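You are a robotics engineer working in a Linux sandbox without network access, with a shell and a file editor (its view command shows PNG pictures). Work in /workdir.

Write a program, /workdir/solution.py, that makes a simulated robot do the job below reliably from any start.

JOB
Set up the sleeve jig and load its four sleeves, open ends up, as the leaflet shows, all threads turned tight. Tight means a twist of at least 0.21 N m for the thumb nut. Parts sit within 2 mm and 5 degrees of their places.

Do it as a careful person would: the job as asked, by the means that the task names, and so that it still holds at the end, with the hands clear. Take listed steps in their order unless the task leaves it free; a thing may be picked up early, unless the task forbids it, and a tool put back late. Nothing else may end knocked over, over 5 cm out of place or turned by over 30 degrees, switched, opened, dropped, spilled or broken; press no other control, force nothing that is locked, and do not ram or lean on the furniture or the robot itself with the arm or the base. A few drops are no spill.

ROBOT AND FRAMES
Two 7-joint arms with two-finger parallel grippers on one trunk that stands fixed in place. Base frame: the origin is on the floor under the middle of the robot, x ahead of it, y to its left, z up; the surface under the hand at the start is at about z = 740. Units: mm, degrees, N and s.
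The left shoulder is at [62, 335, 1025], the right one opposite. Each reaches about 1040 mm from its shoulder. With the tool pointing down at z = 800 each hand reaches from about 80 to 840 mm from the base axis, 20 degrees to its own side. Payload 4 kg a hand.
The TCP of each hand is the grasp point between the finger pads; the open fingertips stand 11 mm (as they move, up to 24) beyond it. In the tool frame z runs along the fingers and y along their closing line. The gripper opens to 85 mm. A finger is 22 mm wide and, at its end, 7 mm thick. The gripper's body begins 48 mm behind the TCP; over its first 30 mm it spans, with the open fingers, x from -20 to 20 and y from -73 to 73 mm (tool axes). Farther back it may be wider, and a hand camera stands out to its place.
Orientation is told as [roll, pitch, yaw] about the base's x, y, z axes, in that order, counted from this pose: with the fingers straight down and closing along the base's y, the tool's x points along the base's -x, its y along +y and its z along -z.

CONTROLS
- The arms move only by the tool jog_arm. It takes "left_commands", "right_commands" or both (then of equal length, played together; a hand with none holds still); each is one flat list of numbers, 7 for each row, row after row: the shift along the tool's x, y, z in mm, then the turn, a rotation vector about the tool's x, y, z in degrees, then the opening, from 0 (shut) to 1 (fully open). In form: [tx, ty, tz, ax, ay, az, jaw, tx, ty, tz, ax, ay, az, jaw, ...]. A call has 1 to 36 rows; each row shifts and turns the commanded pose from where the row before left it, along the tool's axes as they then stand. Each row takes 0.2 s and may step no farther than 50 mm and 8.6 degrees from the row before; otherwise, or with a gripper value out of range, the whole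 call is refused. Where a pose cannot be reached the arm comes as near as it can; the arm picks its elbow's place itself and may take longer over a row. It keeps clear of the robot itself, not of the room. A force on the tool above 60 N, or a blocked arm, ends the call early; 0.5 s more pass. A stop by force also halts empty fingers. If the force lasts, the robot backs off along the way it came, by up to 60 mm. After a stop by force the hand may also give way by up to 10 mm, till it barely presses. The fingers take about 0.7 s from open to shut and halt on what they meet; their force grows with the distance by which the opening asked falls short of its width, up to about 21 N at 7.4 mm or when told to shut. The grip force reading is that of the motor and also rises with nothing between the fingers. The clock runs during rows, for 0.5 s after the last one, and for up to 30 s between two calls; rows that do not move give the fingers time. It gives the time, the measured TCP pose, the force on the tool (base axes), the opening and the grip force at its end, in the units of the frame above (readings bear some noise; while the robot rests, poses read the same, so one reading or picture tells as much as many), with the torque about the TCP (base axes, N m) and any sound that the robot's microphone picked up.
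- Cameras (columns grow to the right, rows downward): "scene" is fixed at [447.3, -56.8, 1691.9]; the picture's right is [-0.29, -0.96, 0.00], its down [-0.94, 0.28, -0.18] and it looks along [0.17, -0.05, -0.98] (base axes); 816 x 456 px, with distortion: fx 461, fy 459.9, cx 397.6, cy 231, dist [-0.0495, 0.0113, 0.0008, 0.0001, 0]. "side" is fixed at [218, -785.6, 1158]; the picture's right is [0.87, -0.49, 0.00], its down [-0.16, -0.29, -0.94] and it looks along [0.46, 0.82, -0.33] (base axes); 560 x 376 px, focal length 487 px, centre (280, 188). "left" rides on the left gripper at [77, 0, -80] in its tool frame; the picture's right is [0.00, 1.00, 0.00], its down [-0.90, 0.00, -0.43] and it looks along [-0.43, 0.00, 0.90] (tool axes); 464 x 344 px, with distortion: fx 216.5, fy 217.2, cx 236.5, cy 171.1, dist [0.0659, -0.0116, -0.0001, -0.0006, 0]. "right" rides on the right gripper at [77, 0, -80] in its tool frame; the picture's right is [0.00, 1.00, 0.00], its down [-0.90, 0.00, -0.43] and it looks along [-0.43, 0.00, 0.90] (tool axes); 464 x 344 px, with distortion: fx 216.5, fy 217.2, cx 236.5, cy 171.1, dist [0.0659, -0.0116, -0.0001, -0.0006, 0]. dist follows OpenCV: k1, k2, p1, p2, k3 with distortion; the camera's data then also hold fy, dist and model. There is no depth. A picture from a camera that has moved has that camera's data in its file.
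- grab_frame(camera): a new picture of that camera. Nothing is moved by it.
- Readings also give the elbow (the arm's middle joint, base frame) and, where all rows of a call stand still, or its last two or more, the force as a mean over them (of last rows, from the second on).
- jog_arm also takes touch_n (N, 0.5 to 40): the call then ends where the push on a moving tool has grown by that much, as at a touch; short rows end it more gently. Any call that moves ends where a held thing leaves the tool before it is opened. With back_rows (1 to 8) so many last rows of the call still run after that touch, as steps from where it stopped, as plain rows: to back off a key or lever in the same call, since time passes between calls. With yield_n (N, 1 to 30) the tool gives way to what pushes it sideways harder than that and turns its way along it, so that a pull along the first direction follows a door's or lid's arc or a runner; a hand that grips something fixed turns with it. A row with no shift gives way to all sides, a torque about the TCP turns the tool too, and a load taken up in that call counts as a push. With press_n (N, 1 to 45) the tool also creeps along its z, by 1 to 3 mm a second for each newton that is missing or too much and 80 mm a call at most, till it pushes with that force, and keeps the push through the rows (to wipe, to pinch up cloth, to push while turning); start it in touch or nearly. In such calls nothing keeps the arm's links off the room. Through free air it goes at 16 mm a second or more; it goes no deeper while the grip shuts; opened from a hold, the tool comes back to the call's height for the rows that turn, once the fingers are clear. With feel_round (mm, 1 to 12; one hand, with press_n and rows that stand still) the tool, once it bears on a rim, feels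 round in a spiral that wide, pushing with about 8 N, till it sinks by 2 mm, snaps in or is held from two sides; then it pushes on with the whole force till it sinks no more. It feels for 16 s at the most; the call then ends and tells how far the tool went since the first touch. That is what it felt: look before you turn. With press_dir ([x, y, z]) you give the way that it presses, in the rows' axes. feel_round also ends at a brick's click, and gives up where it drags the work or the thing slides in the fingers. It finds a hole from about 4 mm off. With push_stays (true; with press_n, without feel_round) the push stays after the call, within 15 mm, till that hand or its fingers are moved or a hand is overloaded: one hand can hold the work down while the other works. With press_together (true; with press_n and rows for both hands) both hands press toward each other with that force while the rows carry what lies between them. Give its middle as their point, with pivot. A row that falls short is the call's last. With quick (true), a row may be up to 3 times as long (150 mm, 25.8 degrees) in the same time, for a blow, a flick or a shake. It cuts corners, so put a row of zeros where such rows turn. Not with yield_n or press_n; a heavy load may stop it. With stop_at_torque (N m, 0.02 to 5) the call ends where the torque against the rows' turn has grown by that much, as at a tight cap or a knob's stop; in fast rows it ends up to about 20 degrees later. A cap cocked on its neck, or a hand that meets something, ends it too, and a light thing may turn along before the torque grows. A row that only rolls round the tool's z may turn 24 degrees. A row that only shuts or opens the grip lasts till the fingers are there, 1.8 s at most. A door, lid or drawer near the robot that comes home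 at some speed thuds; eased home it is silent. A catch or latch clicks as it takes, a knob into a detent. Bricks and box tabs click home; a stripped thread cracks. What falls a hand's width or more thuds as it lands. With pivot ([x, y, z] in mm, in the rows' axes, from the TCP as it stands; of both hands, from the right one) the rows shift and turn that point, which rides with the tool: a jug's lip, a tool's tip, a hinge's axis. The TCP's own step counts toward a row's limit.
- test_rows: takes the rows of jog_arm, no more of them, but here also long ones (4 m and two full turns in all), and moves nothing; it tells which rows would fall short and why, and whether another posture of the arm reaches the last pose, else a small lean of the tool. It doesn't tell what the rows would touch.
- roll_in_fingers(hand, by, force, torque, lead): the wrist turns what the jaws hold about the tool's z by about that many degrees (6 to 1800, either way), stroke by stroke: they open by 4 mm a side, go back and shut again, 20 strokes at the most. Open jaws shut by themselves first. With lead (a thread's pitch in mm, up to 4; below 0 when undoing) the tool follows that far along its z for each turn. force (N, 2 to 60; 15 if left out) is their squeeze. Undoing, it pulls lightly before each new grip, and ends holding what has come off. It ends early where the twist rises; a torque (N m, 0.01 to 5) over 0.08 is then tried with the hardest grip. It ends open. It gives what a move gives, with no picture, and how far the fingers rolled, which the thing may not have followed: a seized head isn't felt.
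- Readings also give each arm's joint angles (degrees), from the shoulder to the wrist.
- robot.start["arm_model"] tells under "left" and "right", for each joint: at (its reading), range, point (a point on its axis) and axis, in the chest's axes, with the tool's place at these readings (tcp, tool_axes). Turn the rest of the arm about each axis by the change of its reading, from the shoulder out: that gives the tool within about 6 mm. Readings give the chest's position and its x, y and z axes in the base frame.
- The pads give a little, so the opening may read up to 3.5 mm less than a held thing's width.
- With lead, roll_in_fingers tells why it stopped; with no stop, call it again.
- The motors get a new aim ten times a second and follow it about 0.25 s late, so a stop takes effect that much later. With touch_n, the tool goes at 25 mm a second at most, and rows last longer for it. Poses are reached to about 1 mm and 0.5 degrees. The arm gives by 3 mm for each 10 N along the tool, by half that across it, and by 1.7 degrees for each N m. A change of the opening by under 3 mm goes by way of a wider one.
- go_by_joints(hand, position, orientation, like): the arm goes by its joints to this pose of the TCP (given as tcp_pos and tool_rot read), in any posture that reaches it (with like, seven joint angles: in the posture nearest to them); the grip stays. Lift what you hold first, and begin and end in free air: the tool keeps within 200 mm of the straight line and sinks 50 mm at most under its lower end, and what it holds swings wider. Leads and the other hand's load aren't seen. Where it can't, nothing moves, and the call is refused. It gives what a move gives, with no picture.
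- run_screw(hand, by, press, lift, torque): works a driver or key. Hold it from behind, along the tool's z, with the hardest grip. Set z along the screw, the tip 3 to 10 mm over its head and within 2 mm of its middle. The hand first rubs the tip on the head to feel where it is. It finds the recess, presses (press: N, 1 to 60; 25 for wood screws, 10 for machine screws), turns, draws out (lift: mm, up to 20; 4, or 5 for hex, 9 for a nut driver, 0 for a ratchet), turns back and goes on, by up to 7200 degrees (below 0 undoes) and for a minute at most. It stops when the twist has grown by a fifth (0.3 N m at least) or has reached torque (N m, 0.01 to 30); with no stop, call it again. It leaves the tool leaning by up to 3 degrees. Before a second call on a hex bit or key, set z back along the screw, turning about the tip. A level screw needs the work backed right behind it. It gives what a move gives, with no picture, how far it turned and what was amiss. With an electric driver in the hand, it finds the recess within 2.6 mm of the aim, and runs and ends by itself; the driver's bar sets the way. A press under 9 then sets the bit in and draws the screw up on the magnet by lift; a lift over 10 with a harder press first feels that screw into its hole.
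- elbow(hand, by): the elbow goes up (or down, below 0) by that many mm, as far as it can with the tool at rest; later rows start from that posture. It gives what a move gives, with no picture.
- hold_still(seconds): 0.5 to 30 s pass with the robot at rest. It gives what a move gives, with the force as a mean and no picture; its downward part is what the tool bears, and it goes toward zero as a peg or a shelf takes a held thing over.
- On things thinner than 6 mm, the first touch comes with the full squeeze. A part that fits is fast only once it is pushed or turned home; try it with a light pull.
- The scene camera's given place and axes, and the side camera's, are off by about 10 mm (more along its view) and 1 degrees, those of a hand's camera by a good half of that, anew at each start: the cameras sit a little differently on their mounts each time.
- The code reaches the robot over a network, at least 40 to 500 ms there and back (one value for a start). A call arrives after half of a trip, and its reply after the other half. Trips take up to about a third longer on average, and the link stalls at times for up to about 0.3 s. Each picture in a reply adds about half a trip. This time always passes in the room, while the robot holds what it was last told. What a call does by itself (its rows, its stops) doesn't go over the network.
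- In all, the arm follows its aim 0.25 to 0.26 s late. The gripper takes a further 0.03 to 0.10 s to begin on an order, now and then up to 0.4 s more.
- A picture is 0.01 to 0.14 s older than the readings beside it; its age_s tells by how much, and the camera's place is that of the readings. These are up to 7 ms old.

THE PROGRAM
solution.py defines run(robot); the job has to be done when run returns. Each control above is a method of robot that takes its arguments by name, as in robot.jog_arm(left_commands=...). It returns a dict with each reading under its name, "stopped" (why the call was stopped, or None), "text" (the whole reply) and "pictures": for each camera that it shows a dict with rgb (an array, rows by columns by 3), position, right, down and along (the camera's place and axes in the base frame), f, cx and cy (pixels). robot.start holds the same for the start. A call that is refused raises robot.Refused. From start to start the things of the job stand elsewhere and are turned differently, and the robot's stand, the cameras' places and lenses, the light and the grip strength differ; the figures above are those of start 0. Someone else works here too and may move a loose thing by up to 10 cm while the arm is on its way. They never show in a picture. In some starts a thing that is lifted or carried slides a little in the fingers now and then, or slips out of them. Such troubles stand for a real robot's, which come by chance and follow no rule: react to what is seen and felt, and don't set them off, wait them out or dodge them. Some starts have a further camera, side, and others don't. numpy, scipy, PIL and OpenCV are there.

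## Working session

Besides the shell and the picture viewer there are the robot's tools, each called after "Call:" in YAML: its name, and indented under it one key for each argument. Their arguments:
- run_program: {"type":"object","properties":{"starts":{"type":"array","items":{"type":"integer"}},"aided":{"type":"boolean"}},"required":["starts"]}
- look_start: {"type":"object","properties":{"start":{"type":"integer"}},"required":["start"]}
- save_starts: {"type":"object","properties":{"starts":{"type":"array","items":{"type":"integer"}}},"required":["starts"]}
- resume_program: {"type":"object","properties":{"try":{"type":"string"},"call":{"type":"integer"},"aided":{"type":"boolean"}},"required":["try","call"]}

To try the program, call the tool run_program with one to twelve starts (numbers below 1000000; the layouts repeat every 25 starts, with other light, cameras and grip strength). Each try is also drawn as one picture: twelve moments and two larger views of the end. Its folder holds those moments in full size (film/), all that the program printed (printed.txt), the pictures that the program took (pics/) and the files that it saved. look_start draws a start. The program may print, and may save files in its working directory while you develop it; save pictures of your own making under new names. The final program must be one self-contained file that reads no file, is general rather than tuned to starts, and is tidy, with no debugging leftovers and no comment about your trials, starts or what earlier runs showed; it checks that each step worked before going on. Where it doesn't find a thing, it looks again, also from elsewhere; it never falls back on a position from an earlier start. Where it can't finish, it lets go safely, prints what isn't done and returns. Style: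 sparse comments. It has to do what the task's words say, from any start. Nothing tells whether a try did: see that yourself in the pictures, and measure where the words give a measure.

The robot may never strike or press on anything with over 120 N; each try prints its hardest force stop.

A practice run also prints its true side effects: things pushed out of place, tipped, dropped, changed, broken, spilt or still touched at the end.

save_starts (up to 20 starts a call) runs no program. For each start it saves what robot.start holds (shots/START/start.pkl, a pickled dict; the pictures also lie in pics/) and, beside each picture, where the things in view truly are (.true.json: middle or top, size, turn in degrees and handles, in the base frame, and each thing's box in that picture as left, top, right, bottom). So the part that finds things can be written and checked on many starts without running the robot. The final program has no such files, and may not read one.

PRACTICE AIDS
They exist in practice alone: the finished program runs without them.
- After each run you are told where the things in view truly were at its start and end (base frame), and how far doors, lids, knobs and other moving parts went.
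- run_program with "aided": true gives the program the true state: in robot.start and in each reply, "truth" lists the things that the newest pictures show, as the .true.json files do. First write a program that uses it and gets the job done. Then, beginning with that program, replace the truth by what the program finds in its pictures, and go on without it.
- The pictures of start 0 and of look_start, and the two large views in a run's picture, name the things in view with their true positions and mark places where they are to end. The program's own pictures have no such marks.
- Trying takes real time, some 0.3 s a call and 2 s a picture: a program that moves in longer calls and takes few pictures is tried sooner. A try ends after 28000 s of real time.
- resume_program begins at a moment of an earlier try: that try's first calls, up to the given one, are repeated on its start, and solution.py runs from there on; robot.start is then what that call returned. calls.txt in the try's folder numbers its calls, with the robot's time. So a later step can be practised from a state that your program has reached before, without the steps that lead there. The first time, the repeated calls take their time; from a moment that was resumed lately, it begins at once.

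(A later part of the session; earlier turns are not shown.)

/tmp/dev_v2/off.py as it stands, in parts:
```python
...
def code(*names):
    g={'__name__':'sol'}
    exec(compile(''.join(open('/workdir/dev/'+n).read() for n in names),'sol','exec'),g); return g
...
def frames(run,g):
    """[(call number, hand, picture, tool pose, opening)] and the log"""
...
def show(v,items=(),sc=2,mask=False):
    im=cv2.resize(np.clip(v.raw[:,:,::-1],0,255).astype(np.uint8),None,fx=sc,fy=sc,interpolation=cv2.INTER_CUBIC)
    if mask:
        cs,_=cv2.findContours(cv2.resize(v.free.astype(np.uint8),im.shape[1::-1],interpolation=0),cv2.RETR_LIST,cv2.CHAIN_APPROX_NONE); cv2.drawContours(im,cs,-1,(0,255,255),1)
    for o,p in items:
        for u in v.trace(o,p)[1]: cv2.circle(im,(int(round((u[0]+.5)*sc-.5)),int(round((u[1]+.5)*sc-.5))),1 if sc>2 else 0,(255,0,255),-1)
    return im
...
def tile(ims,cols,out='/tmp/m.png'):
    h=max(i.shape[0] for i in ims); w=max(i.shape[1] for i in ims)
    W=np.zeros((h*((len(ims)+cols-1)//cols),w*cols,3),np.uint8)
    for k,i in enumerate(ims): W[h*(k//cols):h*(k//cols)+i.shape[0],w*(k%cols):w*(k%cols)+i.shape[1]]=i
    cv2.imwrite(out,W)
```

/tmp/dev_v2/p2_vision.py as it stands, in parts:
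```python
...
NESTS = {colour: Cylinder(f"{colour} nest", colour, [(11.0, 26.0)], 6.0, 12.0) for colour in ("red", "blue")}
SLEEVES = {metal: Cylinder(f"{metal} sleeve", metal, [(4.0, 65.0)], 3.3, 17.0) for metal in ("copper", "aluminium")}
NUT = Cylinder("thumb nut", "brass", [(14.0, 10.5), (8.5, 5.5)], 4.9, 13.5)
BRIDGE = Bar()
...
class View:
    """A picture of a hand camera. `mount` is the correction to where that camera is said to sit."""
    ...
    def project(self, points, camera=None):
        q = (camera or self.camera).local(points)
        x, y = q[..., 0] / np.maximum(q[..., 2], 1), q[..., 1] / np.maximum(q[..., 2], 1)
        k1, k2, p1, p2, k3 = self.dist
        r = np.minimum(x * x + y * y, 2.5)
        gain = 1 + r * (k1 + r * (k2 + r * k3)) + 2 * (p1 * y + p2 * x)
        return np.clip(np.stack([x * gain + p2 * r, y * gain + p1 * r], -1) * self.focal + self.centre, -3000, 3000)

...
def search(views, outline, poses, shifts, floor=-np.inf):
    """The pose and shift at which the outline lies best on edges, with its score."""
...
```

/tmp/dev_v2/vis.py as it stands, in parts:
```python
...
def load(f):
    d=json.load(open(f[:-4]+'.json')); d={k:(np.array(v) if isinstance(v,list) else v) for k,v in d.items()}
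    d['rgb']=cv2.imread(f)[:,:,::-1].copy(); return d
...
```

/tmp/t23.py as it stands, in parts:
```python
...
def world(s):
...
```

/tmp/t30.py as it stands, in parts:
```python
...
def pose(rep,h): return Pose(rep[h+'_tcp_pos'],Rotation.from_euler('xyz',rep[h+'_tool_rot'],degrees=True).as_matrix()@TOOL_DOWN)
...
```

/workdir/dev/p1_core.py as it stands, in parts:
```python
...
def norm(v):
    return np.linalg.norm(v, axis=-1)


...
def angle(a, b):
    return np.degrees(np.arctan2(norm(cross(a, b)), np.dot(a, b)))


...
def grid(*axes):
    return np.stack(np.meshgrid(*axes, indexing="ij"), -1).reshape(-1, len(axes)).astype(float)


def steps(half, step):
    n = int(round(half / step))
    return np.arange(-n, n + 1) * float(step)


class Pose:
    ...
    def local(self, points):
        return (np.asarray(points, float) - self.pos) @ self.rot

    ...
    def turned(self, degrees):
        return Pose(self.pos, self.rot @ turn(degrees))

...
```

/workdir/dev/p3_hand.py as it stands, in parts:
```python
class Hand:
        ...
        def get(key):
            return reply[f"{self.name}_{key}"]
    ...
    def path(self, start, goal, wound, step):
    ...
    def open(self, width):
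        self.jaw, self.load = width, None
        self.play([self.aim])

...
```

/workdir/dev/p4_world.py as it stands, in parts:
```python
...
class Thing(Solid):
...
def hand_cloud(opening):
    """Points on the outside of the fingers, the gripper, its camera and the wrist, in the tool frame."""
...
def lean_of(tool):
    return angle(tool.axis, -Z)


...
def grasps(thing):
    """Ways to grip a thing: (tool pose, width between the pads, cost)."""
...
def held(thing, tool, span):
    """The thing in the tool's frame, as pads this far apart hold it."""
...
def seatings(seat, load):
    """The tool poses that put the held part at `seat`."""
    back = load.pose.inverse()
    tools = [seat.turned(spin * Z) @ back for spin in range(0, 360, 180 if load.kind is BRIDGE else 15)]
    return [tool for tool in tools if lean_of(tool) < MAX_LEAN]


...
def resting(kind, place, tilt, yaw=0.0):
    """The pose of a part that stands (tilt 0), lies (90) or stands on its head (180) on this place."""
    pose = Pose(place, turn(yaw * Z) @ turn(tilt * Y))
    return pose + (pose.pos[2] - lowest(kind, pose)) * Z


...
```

Call:
run_program:
  starts: [33,16]
  aided: true

```text
start 33: the program ran to its end; ended at 414 s after 163 calls; force stops 0; side effects: none; picture: runs/011_start33/film.png
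truly, at the start (base frame, mm): blue nest middle [664.0, 63.0, 753.0], turned 175.0 degrees; aluminium sleeve middle [643.0, -415.0, 778.0], turned 90.0 degrees; red nest middle [577.0, 171.0, 753.0], turned -76.0 degrees; copper sleeve middle [643.0, -375.0, 778.0], turned 90.0 degrees; blue nest middle [518.0, -72.0, 753.0], turned 46.0 degrees; aluminium sleeve middle [687.0, -375.0, 778.0], turned 90.0 degrees; red nest middle [453.0, -5.0, 753.0], turned 70.0 degrees; copper sleeve middle [687.0, -415.0, 778.0], turned 90.0 degrees; guide bridge middle [753.0, -84.0, 754.0], turned -84.0 degrees; thumb nut middle [835.0, -196.0, 748.0], turned -103.0 degrees; thumb nut middle [522.0, 211.0, 748.0], turned -117.0 degrees
truly, at the end (base frame, mm): blue nest middle [655.0, -96.0, 786.0], turned 161.0 degrees; aluminium sleeve middle [643.0, -415.0, 778.0], turned 90.0 degrees; red nest middle [570.0, -38.0, 753.0], turned 153.0 degrees; copper sleeve middle [643.0, -375.0, 778.0], turned 90.0 degrees; blue nest middle [518.0, -72.0, 753.0], turned 46.0 degrees; aluminium sleeve middle [687.0, -375.0, 778.0], turned 90.0 degrees; red nest middle [463.0, 28.0, 753.0], turned 132.0 degrees; copper sleeve middle [687.0, -415.0, 778.0], turned 90.0 degrees; guide bridge middle [753.0, -84.0, 754.0], turned -84.0 degrees; thumb nut middle [835.0, -196.0, 748.0], turned -103.0 degrees; thumb nut middle [522.0, 211.0, 748.0], turned -117.0 degrees; gripper body middle [648.0, -565.0, 769.0], turned -90.0 degrees
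ne, np.float64(-0.05391376068293408)]
[102 263] rests [536.3 -38.5 753.3] [ 0.  0. -1.] truth-est [-1.3 -0.5 -0.3] tilt 180 yaw 119.0
[102 263] grip plan right [523.9 -31.3 767.1] 150.0 [-21.  -36.4   0. ] (22.0, 28) 387.55 slant 138.0
[104 282] examined red nest [536.1 -38.5 753.3] [ 0. -0. -1.] 0.43 0.85 truth-est [-1.1 -0.5 -0.3] tilt 180 yaw 119.0
[109 289] kept 0.5 slid 0.54 [-2.3 -0.4  3. ]
red nest 30 mm left of the middle: there is no room to set the red nest down
[111 304] kept 0.54 slid 0.72 [-3.6 -0.2  4.5]
[111 304] set aside 180 [464.4  27.4 740.3] 164.96 [-10.3 -38.7   0. ]
[117 316] ----- red nest 30 mm left of the middle
[117 316] grip plan right [450.5  31.1 767.1] 165.0 [-10.9 -40.6   0. ] (22.0, 40) 301.54 slant 138.0
[119 324] examined red nest [463.8  27.2 753.3] [ 0. -0. -1.] 0.5 0.83 truth-est [-0.8 -0.2 -0.3] tilt 180 yaw 133.0
[124 331] kept 0.68 slid 0.48 [-2.1 -0.1  2. ]
[124 331] set aside 180 [464.4  27.4 740.3] 164.99 [-10.8 -40.4   0. ]
[128 339] ----- red nest 30 mm left of the middle
[128 339] grip plan right [450.5  31.1 767.1] 165.0 [-10.9 -40.6   0. ] (22.0, 40) 300.99 slant 138.0
[130 346] examined red nest [465.2  27.9 753.3] [ 0. -0. -1.] 0.62 0.82 
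[135 354] kept 0.82 slid 0.47 [-1.9 -0.1  2.1]
[135 354] set aside 180 [464.4  27.4 740.3] 164.98 [-10.7 -40.2   0. ]
[139 362] ----- red nest 30 mm left of the middle
[139 362] grip plan right [450.5  31.1 767.1] 165.0 [-10.9 -40.6   0. ] (22.0, 40) 300.97 slant 138.0
[141 369] examined red nest [465.9  28.3 753.3] [ 0. -0. -1.] 0.57 0.85 truth-est [-0.9 -0.3 -0.3] tilt 180 yaw 132.0
[146 376] kept 0.85 slid 0.76 [-3.8 -0.2  4.4]
[146 376] set aside 180 [464.4  27.4 740.3] 164.98 [-10.8 -40.4   0. ]
[150 384] ----- red nest 30 mm left of the middle
[150 384] grip plan right [450.5  31.1 767.1] 165.0 [-10.9 -40.6   0. ] (22.0, 40) 300.99 slant 138.0
[152 392] examined red nest [465.2  28.4 753.3] [ 0. -0. -1.] 0.59 0.82 
[158 400] kept 0.86 slid 0.6 [-3.1 -0.2  3.7]
[158 400] set aside 180 [464.4  27.4 740.3] 164.99 [-10.8 -40.3   0. ]
gave up on the red nest 30 mm left of the middle
Not done: red nest 30 mm left of the middle; blue nest 30 mm right of the middle; red nest 74 mm right of the middle; guide bridge; thumb nut 128 mm left of the middle; thumb nut 128 mm right of the middle; aluminium sleeve 74 mm left of the middle; copper sleeve 30 mm left of the middle; aluminium sleeve 30 mm right of the middle; copper sleeve 74 mm right of the middle
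real time 561 cpu 108

start 16: the program ran to its end; ended at 720 s after 279 calls; force stops 0; side effects: none; picture: runs/011_start16/film.png
truly, at the start (base frame, mm): blue nest middle [741.0, 143.0, 753.0], turned 116.0 degrees; aluminium sleeve middle [643.0, -315.0, 778.0], turned 90.0 degrees; red nest middle [559.0, -51.0, 753.0], turned 93.0 degrees; copper sleeve middle [643.0, -275.0, 778.0], turned 90.0 degrees; blue nest middle [664.0, 168.0, 753.0], turned 129.0 degrees; aluminium sleeve middle [687.0, -275.0, 778.0], turned 90.0 degrees; red nest middle [482.0, 61.0, 753.0], turned -105.0 degrees; copper sleeve middle [687.0, -315.0, 778.0], turned 90.0 degrees; guide bridge middle [797.0, -69.0, 759.0], turned -82.0 degrees; thumb nut middle [468.0, 128.0, 748.0], turned -65.0 degrees; thumb nut middle [499.0, -29.0, 748.0], turned 101.0 degrees
truly, at the end (base frame, mm): blue nest middle [655.0, 5.0, 786.0], turned 105.0 degrees; aluminium sleeve middle [643.0, -315.0, 778.0], turned 90.0 degrees; red nest middle [559.0, -51.0, 753.0], turned 93.0 degrees; copper sleeve middle [643.0, -275.0, 778.0], turned 90.0 degrees; blue nest middle [455.0, -456.0, 751.0], turned 78.0 degrees; aluminium sleeve middle [687.0, -275.0, 778.0], turned 90.0 degrees; red nest middle [655.0, -40.0, 786.0], turned -105.0 degrees; copper sleeve middle [687.0, -315.0, 778.0], turned 90.0 degrees; guide bridge middle [797.0, -69.0, 759.0], turned -82.0 degrees; thumb nut middle [468.0, 128.0, 748.0], turned -65.0 degrees; thumb nut middle [499.0, -29.0, 748.0], turned 101.0 degrees; centring bush middle [595.0, -610.0, 749.0], turned 90.0 degrees; gripper body middle [648.0, -465.0, 769.0], turned -90.0 degrees; gripper body middle [648.0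, -545.0, 769.0], turned -90.0 degrees; centring bush middle [650.0, -610.0, 749.0], turned 90.0 degrees
nest [0.2 0.1 0.1] [ 0.1 -0.1  0. ] 0.88 truth-est [-2.1  0.2  0.2] tilt 0 yaw -105.0 jig [ 0.5 -0.3  0. ] -0.09 0.84
[89 239] gap -0.37 [0.8 0.5 0.5]
[92 243] seated? red nest 30 mm left of the middle [-0.  -0.1  1.1] 0.73 1.0 truth-est [-1.  -0.6 -1. ] tilt 0 yaw -105.0
[92 243] ----- blue nest 30 mm right of the middle
[92 243] grip plan left [718.9 151.5 771.3] 53.69 [-42.7  11.    0. ] (22.0, 40) 200.32 slant 48.0
[94 250] examined blue nest [714.7 139.9 751.2] [ 0.5  0.9 -0. ] 0.72 1.0 truth-est [-1.7 -0.9 -0.2] tilt 90 yaw -30.0
[100 260] kept 0.54 slid 0.59 [-0.  -0.   1.1]
[100 260] set aside 0 [ 435.  -125.6  740.2] -0.03 [  0.1 -47.5   0. ]
[104 276] ----- blue nest 30 mm right of the middle
[104 276] grip plan left [ 437.2 -124.4  779.2] 30.0 [-5.   8.7  0. ] (22.0, 40) 27.45 slant 10.0
[106 281] examined blue nest [ 438.4 -124.3  753.2] [-0.  0.  1.] 0.74 0.94 truth-est [-1.4 -0.7 -0.2] tilt 0 yaw -146.0
[113 297] *** DROPPED blue nest near [ 593.1 -104.6  862. ]
blue nest 30 mm right of the middle: dropped on purpose
[115 301] ----- blue nest 30 mm right of the middle
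[116 301] seated? blue nest 30 mm right of the middle [ 0.  -0.1 -8.8] 0.52 0.0 truth-est [ -1.  104.4   8.9] tilt 0 yaw 105.0
[121 319] seated? blue nest 30 mm right of the middle [-0.   0.2 -9.1] 0.2 0.0 truth-est [ -0.  104.7   8.8] tilt 0 yaw 105.0
blue nest 30 mm right of the middle: the blue nest is not seated
[123 323] ----- blue nest 30 mm right of the middle
blue nest 30 mm right of the middle: no blue nest was found
[148 387] ----- blue nest 30 mm right of the middle
blue nest 30 mm right of the middle: no blue nest was found
[174 453] ----- blue nest 30 mm right of the middle
blue nest 30 mm right of the middle: no blue nest was found
[200 518] ----- blue nest 30 mm right of the middle
blue nest 30 mm right of the middle: no blue nest was found
[226 584] ----- blue nest 30 mm right of the middle
blue nest 30 mm right of the middle: no blue nest was found
[252 649] ----- blue nest 30 mm right of the middle
blue nest 30 mm right of the middle: no blue nest was found
gave up on the blue nest 30 mm right of the middle
Not done: blue nest 30 mm right of the middle; red nest 74 mm right of the middle; guide bridge; thumb nut 128 mm left of the middle; thumb nut 128 mm right of the middle; aluminium sleeve 74 mm left of the middle; copper sleeve 30 mm left of the middle; aluminium sleeve 30 mm right of the middle; copper sleeve 74 mm right of the middle
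real time 830 cpu 69
```

```bash
cd /workdir; cat runs/011_start33/printed.txt | cut -c1-200 | sed -n '14,52p'; echo; cat runs/011_start16/printed.txt | cut -c1-200 | sed -n '14,50p'
```

```text
[24 61] bridge [753.7 -82.5 753.5] [  1.9 -39.5   5.6] 0.51
[24 61] ----- blue nest 74 mm left of the middle
[24 61] grip plan left [662.7  63.5 779.2] 0.01 [  0.1 -10.    0. ] (22.0, 40) -57.34 slant 10.0
[26 90] examined blue nest [664.9  64.3 753.2] [-0. -0.  1.] 0.78 0.97 truth-est [-0.9 -1.3 -0.2] tilt 0 yaw 175.0
[33 104] kept 0.35 slid 0.26 [-0.6  0.5  0.3]
[33 104] held blue nest [0.1 0.7 0.1] [ 0.1 -0.1 -0. ] 0.35 truth-est [-0.6 -0.4 -0.2] tilt 0 yaw 160.0 jig [ 0.4  0.  -0. ] -0.13 0.7
[35 108] gap 0.9 [-2.2 -1.6  1.3]
[38 111] seated? blue nest 74 mm left of the middle [0.  0.2 0.8] 0.74 1.0 truth-est [-0.7 -1.7 -0.1] tilt 0 yaw 161.0
[38 111] ----- red nest 30 mm left of the middle
[38 111] grip plan left [580.4 171.6 779.2] 0.01 [ 0. 10. -0.] (22.0, 40) -88.98 slant 10.0
[40 116] examined red nest [577.3 172.9 753.3] [-0. -0.  1.] 0.65 0.92 truth-est [-0.3 -1.9 -0.3] tilt 0 yaw -76.0
[47 132] *** DROPPED red nest near [637.  -98.  892.2]
red nest 30 mm left of the middle: dropped on purpose
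[47 132] ----- red nest 30 mm left of the middle
[50 135] seated? red nest 30 mm left of the middle [ 0.  -0.1 -9.2] 0.3 0.0 truth-est [-87.6  99.6 -23.1] tilt 180 yaw 150.0
[55 152] seated? red nest 30 mm left of the middle [ 0.2 -0.  -9.1] 0.19 0.0 truth-est [-88.  100.2 -24.2] tilt 180 yaw 150.0
red nest 30 mm left of the middle: the red nest is not seated
[57 155] ----- red nest 30 mm left of the middle
[65 180] inspected red nest [565.5 -36.1 749.2] [568.6 -37.8 754. ] [-0.  0. -1.] 0.32 truth-est [-0.6 -1.2 -1. ] tilt 180 yaw 150.0
[65 180] ends [None, np.float64(-0.04880227272535346)]
[65 180] ends [None, np.float64(-0.04880227272535346)]
[65 180] ends [None, np.float64(-0.04880227272535346)]
[65 180] rests [568.8 -37.6 753.3] [-0. -0. -1.] truth-est [-0.8 -1.4 -0.3] tilt 180 yaw 150.0
[65 180] grip plan right [454.5  -4.3 777.7] 105.0 [ 0.  0. -0.] (22.0, 40) -47.87 slant 0.0
[67 187] examined red nest [453.3  -4.8 753.3] [ 0. -0.  1.] 0.68 0.72 truth-est [-0.3 -0.2 -0.3] tilt 0 yaw 70.0
red nest 30 mm left of the middle: the red nest slipped out of the fingers
[75 199] ----- red nest 30 mm left of the middle
[83 219] inspected red nest [452.8  -7.1 749.2] [452.5  -5.1 752.7] [-0. -0. -1.] 0.4 truth-est [-0.5  0.1  0.3] tilt 0 yaw 69.0
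[83 219] ends [None, np.float64(0.7421686797789733)]
[83 219] ends [None, np.float64(0.7421686797789733)]
[85 225] ends [None, np.float64(0.47026865950137176)]
[85 225] rests [452.6  -4.8 753.3] [ 0. -0.  1.] truth-est [-0.6 -0.2 -0.3] tilt 0 yaw 69.0
[85 225] grip plan right [452.6  -4.8 777.7] 120.0 [ 0.  0. -0.] (22.0, 40) -48.72 slant 0.0
[87 229] examined red nest [452.3  -4.8 753.3] [ 0. -0.  1.] 0.72 0.69 truth-est [-0.3 -0.2 -0.3] tilt 0 yaw 69.0
[92 239] *** DROPPED red nest near [513.7 -45.3 861.2]
red nest 30 mm left of the middle: dropped on purpose
[94 242] ----- red nest 30 mm left of the middle
[102 263] inspected red nest [533.4 -38.5 747.4] [536.4 -38.4 752.3] [ 0. -0. -1.] 0.39 truth-est [-1.4 -0.6  0.7] tilt 180 yaw 119.0
[102 263] ends [None, np.float64(-0.05391376068293408)]

[24 66] bridge [797.8 -68.7 759.1] [ 0.1 -1.5  7.5] 0.73
[24 66] ----- blue nest 74 mm left of the middle
[24 66] grip plan left [665.4 168.6 777.6] 15.0 [ 0.1  0.  -0. ] (22.0, 40) -68.75 slant 0.0
[26 96] examined blue nest [665.7 168.5 753.2] [-0. -0.  1.] 0.81 0.97 truth-est [-1.7 -0.5 -0.2] tilt 0 yaw 129.0
[33 112] *** DROPPED blue nest near [662.7 121.  890.9]
blue nest 74 mm left of the middle: dropped on purpose
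[33 112] ----- blue nest 74 mm left of the middle
[36 116] seated? blue nest 74 mm left of the middle [-0.1  0.1 -9.3] 0.63 0.0 truth-est [ 57.  134.2 -25.6] tilt 90 yaw -30.0
[40 129] seated? blue nest 74 mm left of the middle [ 0.1  0.1 -8.4] 0.24 0.0 truth-est [ 56.8 134.2 -26.5] tilt 90 yaw -30.0
blue nest 74 mm left of the middle: the blue nest is not seated
[42 133] ----- blue nest 74 mm left of the middle
[50 155] inspected blue nest [715.2 141.1 748.6] [714.8 139.  751.5] [ 0.5  0.9 -0. ] 0.62 truth-est [-1.8 -0.  -0.5] tilt 90 yaw -30.0
[50 155] ends [np.float64(0.045999340713024146), np.float64(0.04809959605336189)]
[52 160] ends [np.float64(0.4536228726956282), np.float64(0.04809959605336189)]
[52 160] ends [np.float64(0.4536228726956282), np.float64(0.04809959605336189)]
[52 160] rests [714.8 139.  751.2] [ 0.5  0.9 -0. ] truth-est [-1.8  0.  -0.2] tilt 90 yaw -30.0
[52 160] grip plan left [742.1 143.8 777.7] -165.0 [ 0.  0. -0.] (22.0, 40) -61.66 slant 0.0
[54 166] examined blue nest [732.  146.6 753.3] [ 0. -0.  1.] 0.23 0.26 truth-est [-19.   -7.6  -2.3] tilt 90 yaw -30.0
blue nest 74 mm left of the middle: the blue nest is not as it was seen
[56 170] ----- blue nest 74 mm left of the middle
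[62 184] inspected blue nest [827.1 109.8 748.2] [823.6 109.4 753.1] [ 0.1  0.  -1. ] 0.72 truth-est [-1.6 -0.4 -0.1] tilt 0 yaw 120.0
[62 184] ends [None, np.float64(1.0701251476840785)]
[62 184] ends [None, np.float64(1.0701251476840785)]
[62 184] ends [None, np.float64(1.0701251476840785)]
[62 184] rests [823.6 109.3 753.2] [-0. -0.  1.] truth-est [-1.6 -0.3 -0.2] tilt 0 yaw 120.0
[62 184] grip plan left [818.8 108.  780. ] 15.0 [  5.2 -19.3   0. ] (22.0, 40) -32.64 slant 20.0
[64 189] examined blue nest [822.8 108.8 753.2] [-0. -0.  1.] 0.79 1.0 truth-est [-0.8  0.2 -0.2] tilt 0 yaw 120.0
[70 203] kept 0.69 slid 0.67 [-1.  -0.1 -1. ]
[70 203] held blue nest [-0.6 -0.1 -0.4] [ 0.   0.6 -0. ] 0.69 truth-est [-1.1 -0.4 -0. ] tilt 0 yaw 105.0 jig [ 0.3 -0.2 -0. ] -0.08 0.83
[76 212] gap 1.02 [ 0.1 -0.5  1.6]
[79 216] seated? blue nest 74 mm left of the middle [ 0.  -0.1  0.4] 0.76 1.0 truth-est [-1.1  0.3 -0.3] tilt 0 yaw 105.0
[79 216] ----- red nest 30 mm left of the middle
[79 216] grip plan left [482.1  60.6 777.6] -0.0 [ 0.  0. -0.] (22.0, 40) -37.09 slant 0.0
[81 220] examined red nest [483.5  61.  753.2] [-0.  0.  1.] 0.82 0.72 truth-est [-1.5  0.  -0.2] tilt 0 yaw -105.0
[87 234] kept 0.88 slid 0.71 [-0.7  0.1  1.1]
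[87 234] held red nest [0.2 0.1 0.1] [ 0.1 -0.1  0. ] 0.88 truth-est [-2.1  0.2  0.2] tilt 0 yaw -105.0 jig [ 0.5 -0.3  0. ] -0.09 0.84
[89 239] gap -0.37 [0.8 0.5 0.5]
```

View /workdir/runs/011_start16/film.png

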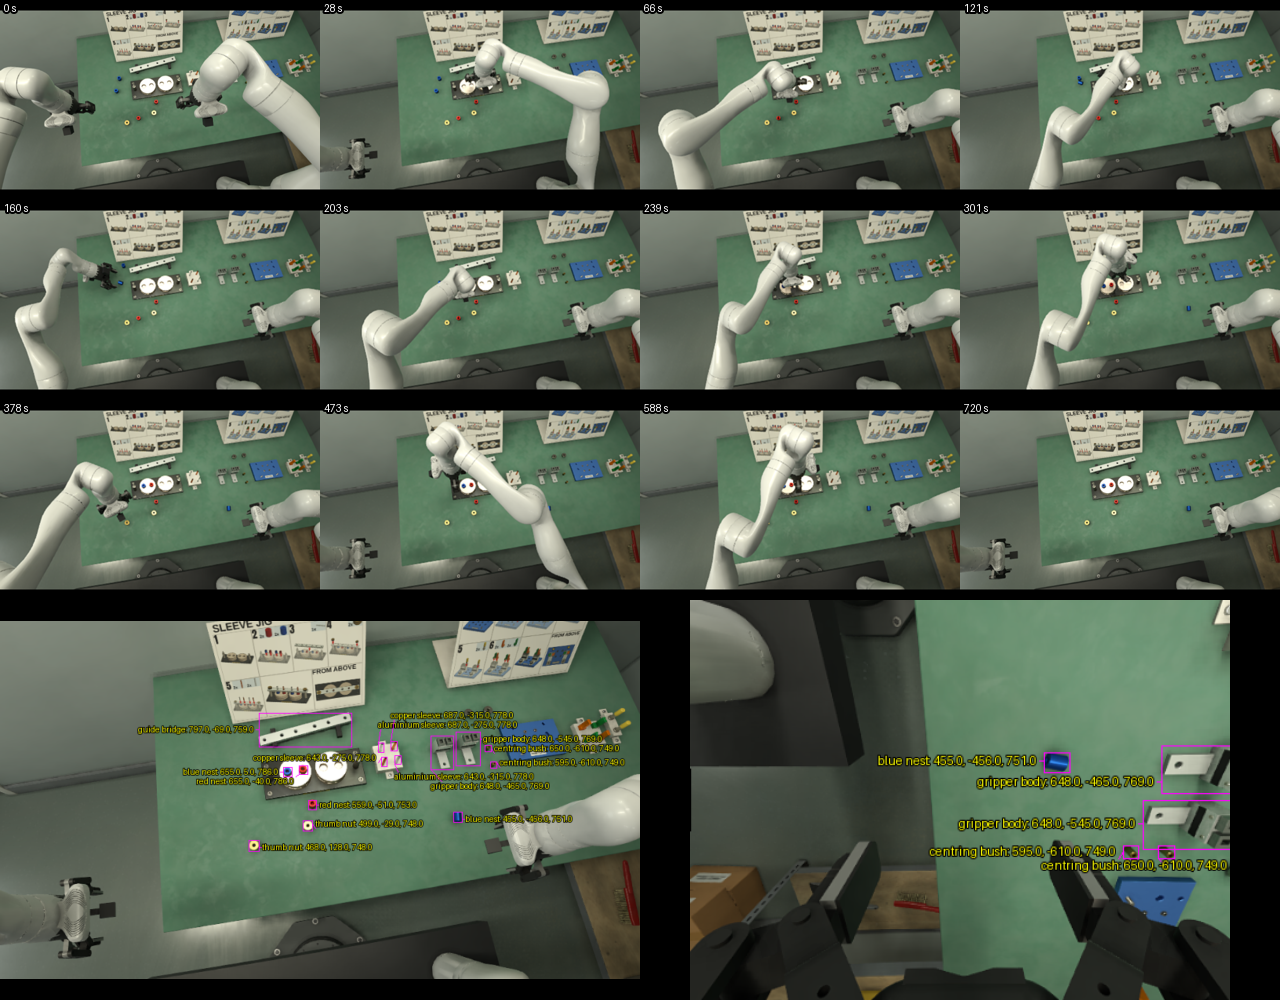

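```bash
cd /workdir; grep -n -i -A4 "slipped" runs/008_start0/printed.txt runs/008_start1/printed.txt | cut -c1-220; sed -n 70,76p runs/011_start33/calls.log | cut -c1-250;  sed -n 105,116p runs/011_start33/calls.log | cut -c1-220
cat > /tmp/t32.py <<'EOF'
import sys; sys.path.insert(0,'/tmp')
from t23 import *
k=NESTS['red']; th=Thing(k,resting(k,np.array([464,27,740.]),180))
seen=set()
for tool,span,c in grasps(th):
    l=held(th,tool,span); key=(*np.round(l.pose.axis,2),*np.round(l.pose.pos))
    if key in seen: continue
    seen.add(key); cl=hand_cloud(22); fing=cl[:,2]>-40
    o=[(round(t(cl[fing])[:,2].min(),1),round(t(cl[~fing])[:,2].min(),1),round(lean_of(t))) for t in seatings(resting(k,np.zeros(3),90),l)]
    print(round(angle(l.pose.axis,-Z)),'camup',tool.rot[2,0]>0,l.pose.pos,round(c),'pick clear',round(tool(cl[~fing])[:,2].min()-740),max(o,key=lambda x:min(x[:2])) if o else None)
EOF
python3 /tmp/t32.py
```

```text
runs/008_start0/printed.txt:25:red nest 30 mm left of the middle: the red nest slipped out of the fingers
runs/008_start0/printed.txt-26-[60 159] ----- red nest 30 mm left of the middle
runs/008_start0/printed.txt-27-[60 159] grip plan right [633.5  36.3 777.5] (np.float64(1.4357313685521162e-21), array([ 0., -0.,  0.])) 40.0 2.02
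runs/008_start0/printed.txt-28-[62 162] examined red nest [633.4  35.6 753. ] [-0. -0.  1.] 0.8 0.74 truth-est [-0.4  0.4 -0. ] tilt 0 yaw 152.0
runs/008_start0/printed.txt-29-[62 162] noticed red nest [644.8 -70.3 753. ] [-0.  0.  1.] 0.34
--
runs/008_start1/printed.txt:20:red nest 30 mm left of the middle: the red nest slipped out of the fingers
runs/008_start1/printed.txt-21-[47 142] ----- red nest 30 mm left of the middle
runs/008_start1/printed.txt-22-[47 142] grip plan left [751.9  75.2 779.1] (np.float64(30.00101463930938), array([ 5. , -8.7,  0. ])) 40.0 13.65
runs/008_start1/printed.txt-23-[49 145] examined red nest [753.8  76.7 753.1] [-0. -0.  1.] 0.66 0.69 truth-est [ 0.2 -0.7 -0.1] tilt 0 yaw 18.0
runs/008_start1/printed.txt-24-[56 161] held red nest [-0.7  0.6  0.6] [ 0.2 -0.3 -0. ] 0.6 truth-est [-0.8 -0.3  0.6] tilt 0 yaw -12.0 jig [ 0.3  0.  -0.1] 0.68
70 191.7 r jog_  [454.2 -4.6 778.6] [-0.2 0.3 105.1] F [0.2 0.6 0.3] Tz -0.02 o 39.9 j7 -115.2 
71 192.7 r jog_  [454.0 -4.7 777.7] [0.0 -0.2 104.6] F [0.0 0.2 -1.3] Tz 0.01 o 39.9 j7 -115.1 
72 193.7 r jog_  [454.1 -4.6 778.8] [0.0 -0.2 104.6] F [-1.0 -0.1 0.2] Tz -0.02 o 21.3 j7 -115.1 
73 195.8 r jog_  [451.8 -5.5 817.8] [0.0 -0.2 104.6] F [0.5 0.2 0.3] Tz 0.0 o 0.0 j7 -114.9 {'stopped': 'stopped in row 8 (right hand): the held thing left the tool; the commanded pose is now the measured one'}
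74 196.8 r jog_  [451.7 -5.5 817.8] [0.0 -0.2 104.6] F [0.8 -0.5 0.3] Tz 0.03 o 8.1 j7 -114.9 
75 198.8 r jog_  [452.4 -5.5 868.6] [0.0 -0.2 104.6] F [-0.1 1.1 -0.4] Tz 0.01 o 8.1 j7 -114.7 
76 204.4 r jog_  [453.0 -6.2 973.6] [0.1 0.0 -90.2] F [-0.4 0.3 -0.1] Tz -0.01 o 85.1 j7 30.5 
105 283.0 r jog_  [504.4 -23.2 790.2] [-0.1 42.0 149.9] F [-0.1 0.1 0.7] Tz 0.04 o 27.9 j7 -116.5 
106 285.7 r jog_ {'touch_n': 5} [523.8 -30.9 767.2] [0.0 42.0 149.9] F [0.8 0.0 -0.8] Tz 0.0 o 27.9 j7 -116.6 
107 286.7 r jog_  [523.8 -30.8 767.4] [-0.1 42.0 149.9] F [0.5 0.1 0.0] Tz 0.03 o 21.7 j7 -116.6 
108 288.9 r jog_  [524.9 -32.5 806.1] [0.0 42.0 149.9] F [-0.5 0.3 0.0] Tz 0.0 o 21.7 j7 -113.2 
109 r grab_frame 
110 303.7 r jog_  [524.7 -31.6 825.8] [0.0 42.0 149.9] F [0.3 0.2 0.1] Tz 0.0 o 21.7 j7 -111.4 
111 r grab_frame 
112 306.8 r jog_  [451.8 32.6 796.3] [-0.1 40.2 165.2] F [-0.4 -0.2 -0.5] Tz -0.03 o 21.7 j7 -114.9 
113 310.1 r jog_ {'touch_n': 2.5} [449.9 30.4 768.2] [-0.1 40.2 165.2] F [-0.6 -0.1 -0.3] Tz -0.03 o 21.7 j7 -117.6 {'stopped': 'stopped in row 13 (right hand): the force on the tool changed by as much as was asked; the 
114 311.1 r jog_  [450.0 30.4 768.2] [-0.1 40.2 165.1] F [0.4 0.3 -0.2] Tz 0.0 o 30.8 j7 -117.6 
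115 313.1 r jog_  [431.5 34.3 820.7] [-0.1 40.2 165.1] F [-0.6 -0.1 -0.2] Tz -0.02 o 30.8 j7 -113.8 
116 313.9 r jog_  [431.6 34.3 820.4] [-0.1 40.2 165.2] F [0.2 0.3 0.3] Tz 0.01 o 30.8 j7 -113.8 
132 camup True [ 0.67  0.   19.92] 53 pick clear 43 (np.float64(1.5), np.float64(12.7), 42)
132 camup True [-3.33  0.   19.92] 69 pick clear 46 (np.float64(-1.2), np.float64(10.0), 42)
132 camup True [ 2.83  0.   21.57] 69 pick clear 43 (np.float64(4.2), np.float64(15.4), 42)
132 camup False [-0.67  0.   19.92] 53 pick clear 0 (np.float64(1.5), np.float64(49.5), 42)
132 camup False [ 3.33  0.   19.92] 69 pick clear 3 (np.float64(-1.2), np.float64(46.8), 42)
132 camup False [-2.83  0.   21.57] 69 pick clear -1 (np.float64(4.2), np.float64(52.2), 42)
138 camup True [ 1.45  0.   19.81] 47 pick clear 50 (np.float64(1.5), np.float64(-0.7), 48)
138 camup True [-2.55  0.   19.81] 63 pick clear 53 (np.float64(-1.5), np.float64(-3.6), 48)
138 camup True [ 3.99  0.   21.43] 63 pick clear 50 (np.float64(4.5), np.float64(2.3), 48)
138 camup False [-1.45  0.   19.81] 47 pick clear 13 (np.float64(1.5), np.float64(42.8), 48)
138 camup False [ 2.55  0.   19.81] 63 pick clear 16 (np.float64(-1.5), np.float64(39.9), 48)
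138 camup False [-3.99  0.   21.43] 63 pick clear 13 (np.float64(4.5), np.float64(45.8), 48)
150 camup True [ 2.75  0.   18.64] 35 pick clear 60 None
150 camup True [-1.25  0.   18.64] 51 pick clear 62 None
150 camup True [ 6.    0.   19.94] 51 pick clear 59 None
150 camup False [-2.75  0.   18.64] 35 pick clear 39 None
150 camup False [ 1.25  0.   18.64] 51 pick clear 41 None
150 camup False [-6.    0.   19.94] 51 pick clear 39 None
165 camup True [ 2.11  0.   15.52] 20 pick clear 69 None
165 camup True [-1.89  0.   15.52] 36 pick clear 70 None
165 camup True [ 5.97  0.   16.04] 36 pick clear 68 None
165 camup False [-2.11  0.   15.52] 20 pick clear 69 None
165 camup False [ 1.89  0.   15.52] 36 pick clear 70 None
165 camup False [-5.97  0.   16.04] 36 pick clear 68 None
180 camup False [ 0.   0.  12.4] 5 pick clear 73 None
180 camup False [-4.   0.  12.4] 21 pick clear 73 None
180 camup False [ 4.   0.  12.4] 21 pick clear 73 None
```

```bash
cd /workdir; python3 - <<'EOF'
import cv2,glob,numpy as np
fs=sorted(glob.glob('runs/011_start33/film/*')); print(fs)
fs=sorted(glob.glob('shots/*/pics/000_side.png'))[:0]
for f in ['start0/pics/000_side.png']:
    im=cv2.imread(f); cv2.imwrite('/tmp/m.png',cv2.resize(im,None,fx=2.2,fy=2.2,interpolation=cv2.INTER_CUBIC))
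EOF
```

```text
['runs/011_start33/film/00_0s.png', 'runs/011_start33/film/01_26s.png', 'runs/011_start33/film/02_57s.png', 'runs/011_start33/film/03_95s.png', 'runs/011_start33/film/04_117s.png', 'runs/011_start33/film/05_140s.png', 'runs/011_start33/film/06_174s.png', 'runs/011_start33/film/07_210s.png', 'runs/011_start33/film/08_253s.png', 'runs/011_start33/film/09_304s.png', 'runs/011_start33/film/10_369s.png', 'runs/011_start33/film/11_414s.png']
```

View /tmp/m.png

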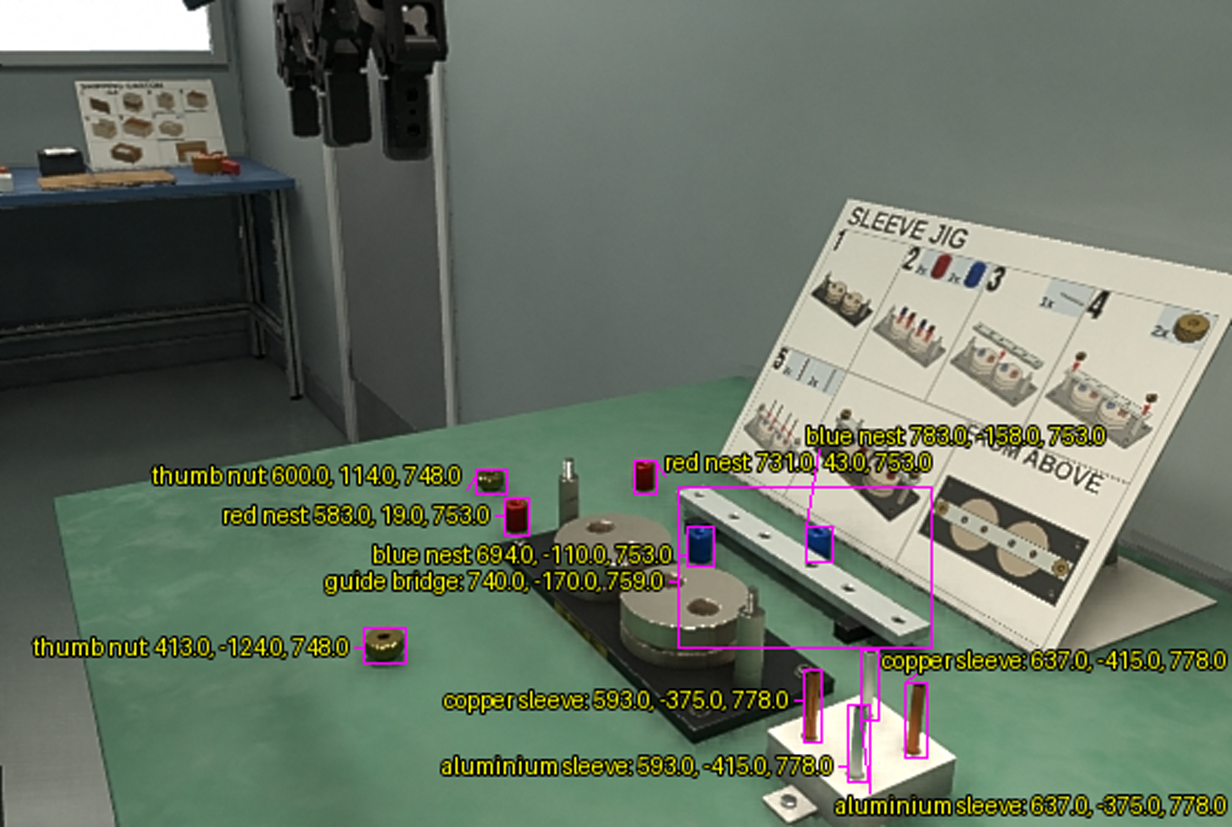

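```bash
cd /workdir; cat > /tmp/t33.py <<'EOF'
import sys,re; sys.path.insert(0,'/workdir/dev')
from off import *
g=code('p1_core.py','p2_vision.py','p3_hand.py','p4_world.py','p4b_find.py','p4c_round.py'); globals().update({k:v for k,v in g.items() if k[0]!='_'})
g['_dbg']=lambda *a:None
K={k.name:k for k in (*NESTS.values(),*SLEEVES.values(),NUT,BRIDGE)}
def mounts(run):
    M={}
    for l in open(f'/workdir/runs/{run}/printed.txt'):
        m=re.search(r'calibrated (\w+) \[(.*?)\]',l)
        if m: M[m[1]]=np.array(m[2].split(),float)
    return M
def view(run,n,F={}):
    if run not in F: F[run]=frames(run,g)
    fr,log=F[run]; f=[f for f in fr if f[0]==n][0]
    return View(f[2],mounts(run)[f[1]],f[3],f[4]),log[n][2]
def crop(v,im,p,sc,r=60):
    u=v.project(p).astype(int); u=np.clip(u,r,v.size-r)
    return im[(u[1]-r)*sc:(u[1]+r)*sc,(u[0]-r)*sc:(u[0]+r)*sc]
if __name__=='__main__':
    ims=[]
    for run,n,name,inv in (('011_start33',33,'blue nest',0),('011_start33',111,'red nest',1),('010_start5',79,'blue nest',0),('010_start5',120,'thumb nut',0),('010_start8',32,'blue nest',0),('011_start16',87,'red nest',0)):
        v,rep=view(run,n); t=rep['truth']; t=t['things'] if isinstance(t,dict) else t
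        q=min([q for q in t if q['name']==name],key=lambda q:norm(q['centre']-v.tool.pos))
        p=Pose(q['centre']).turned(180*inv*X); _,p=search([v],K[name].outline,[p],grid(steps(3,.5),steps(3,.5),[0]))
        ims.append(crop(v,show(v,[(K[name].outline,p)],4),p.pos,4,52))
    tile(ims,3)
EOF
python3 /tmp/t33.py
```

```text
(no output)
```

View /tmp/m.png

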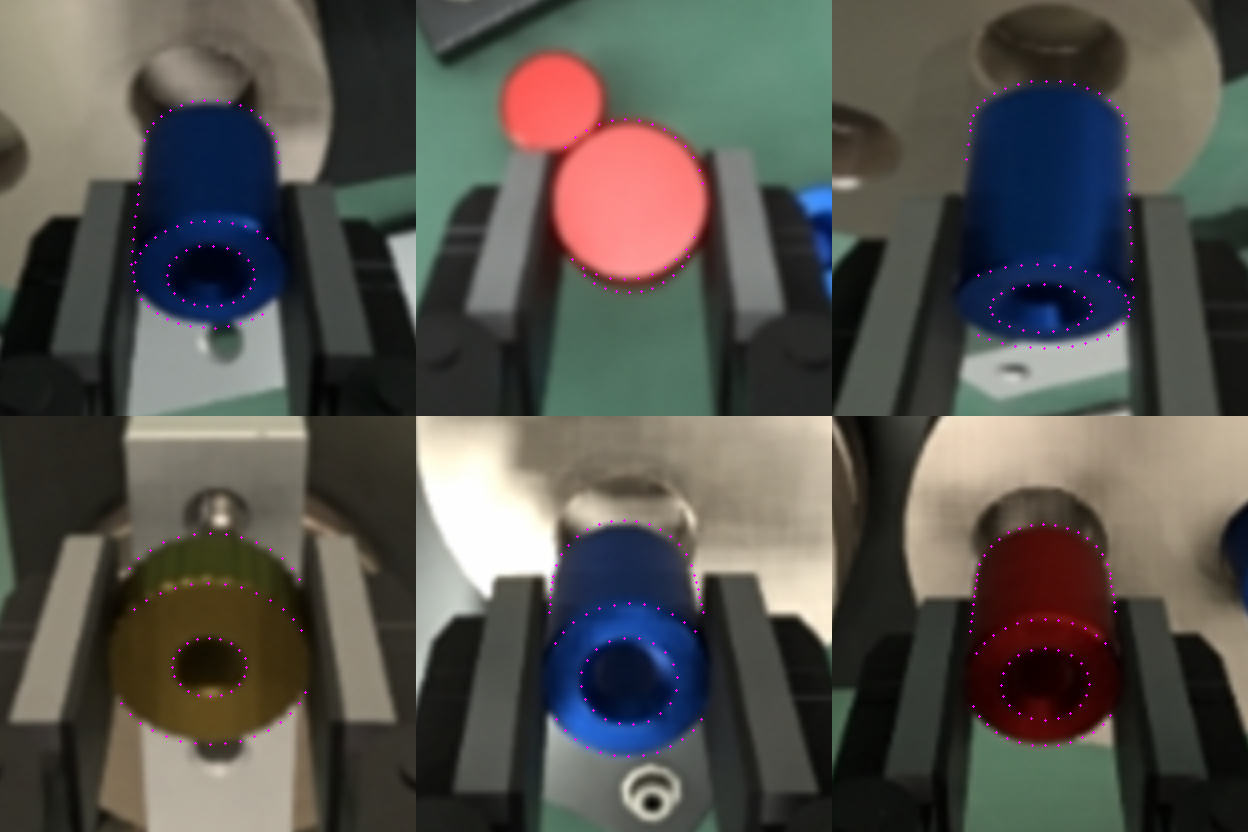

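```bash
cd /workdir; cat > /tmp/t34.py <<'EOF'
import sys; sys.path.insert(0,'/tmp')
from t23 import *
import collections
A=collections.defaultdict(list)
for s in range(25):
    job=world(s)
    for f in glob.glob(f'/workdir/shots/{s}/pics/*.true.json'):
        t=json.load(open(f)); t=t['things'] if isinstance(t,dict) else t
        for q in t:
            if q['name'] not in K: A[q['name']].append([*job.jig.local(q['centre']),*q.get('size',[0,0,0]),q['centre'][0]])
for k,v in A.items():
    v=np.array(v); print(k,len(v),v[:,:3].min(0),v[:,:3].max(0),'size',v[:,3:6].max(0))
EOF
python3 /tmp/t34.py; python3 - <<'EOF'
import cv2,numpy as np
ims=[cv2.imread(f'/workdir/shots/{s}/pics/000_scene.png') for s in (1,6,11,18)]
ims=[cv2.resize(i,(816,456)) for i in ims]
cv2.imwrite('/tmp/m.png',np.vstack([np.hstack(ims[:2]),np.hstack(ims[2:])]))
EOF
```

```text
leaflet 20 [274. -67.  88.] [319.   5.  88.] size [420. 193. 265.]
gripper body 24 [  -7. -395.  -16.] [  -7. -395.  -16.] size [46. 82. 58.]
```

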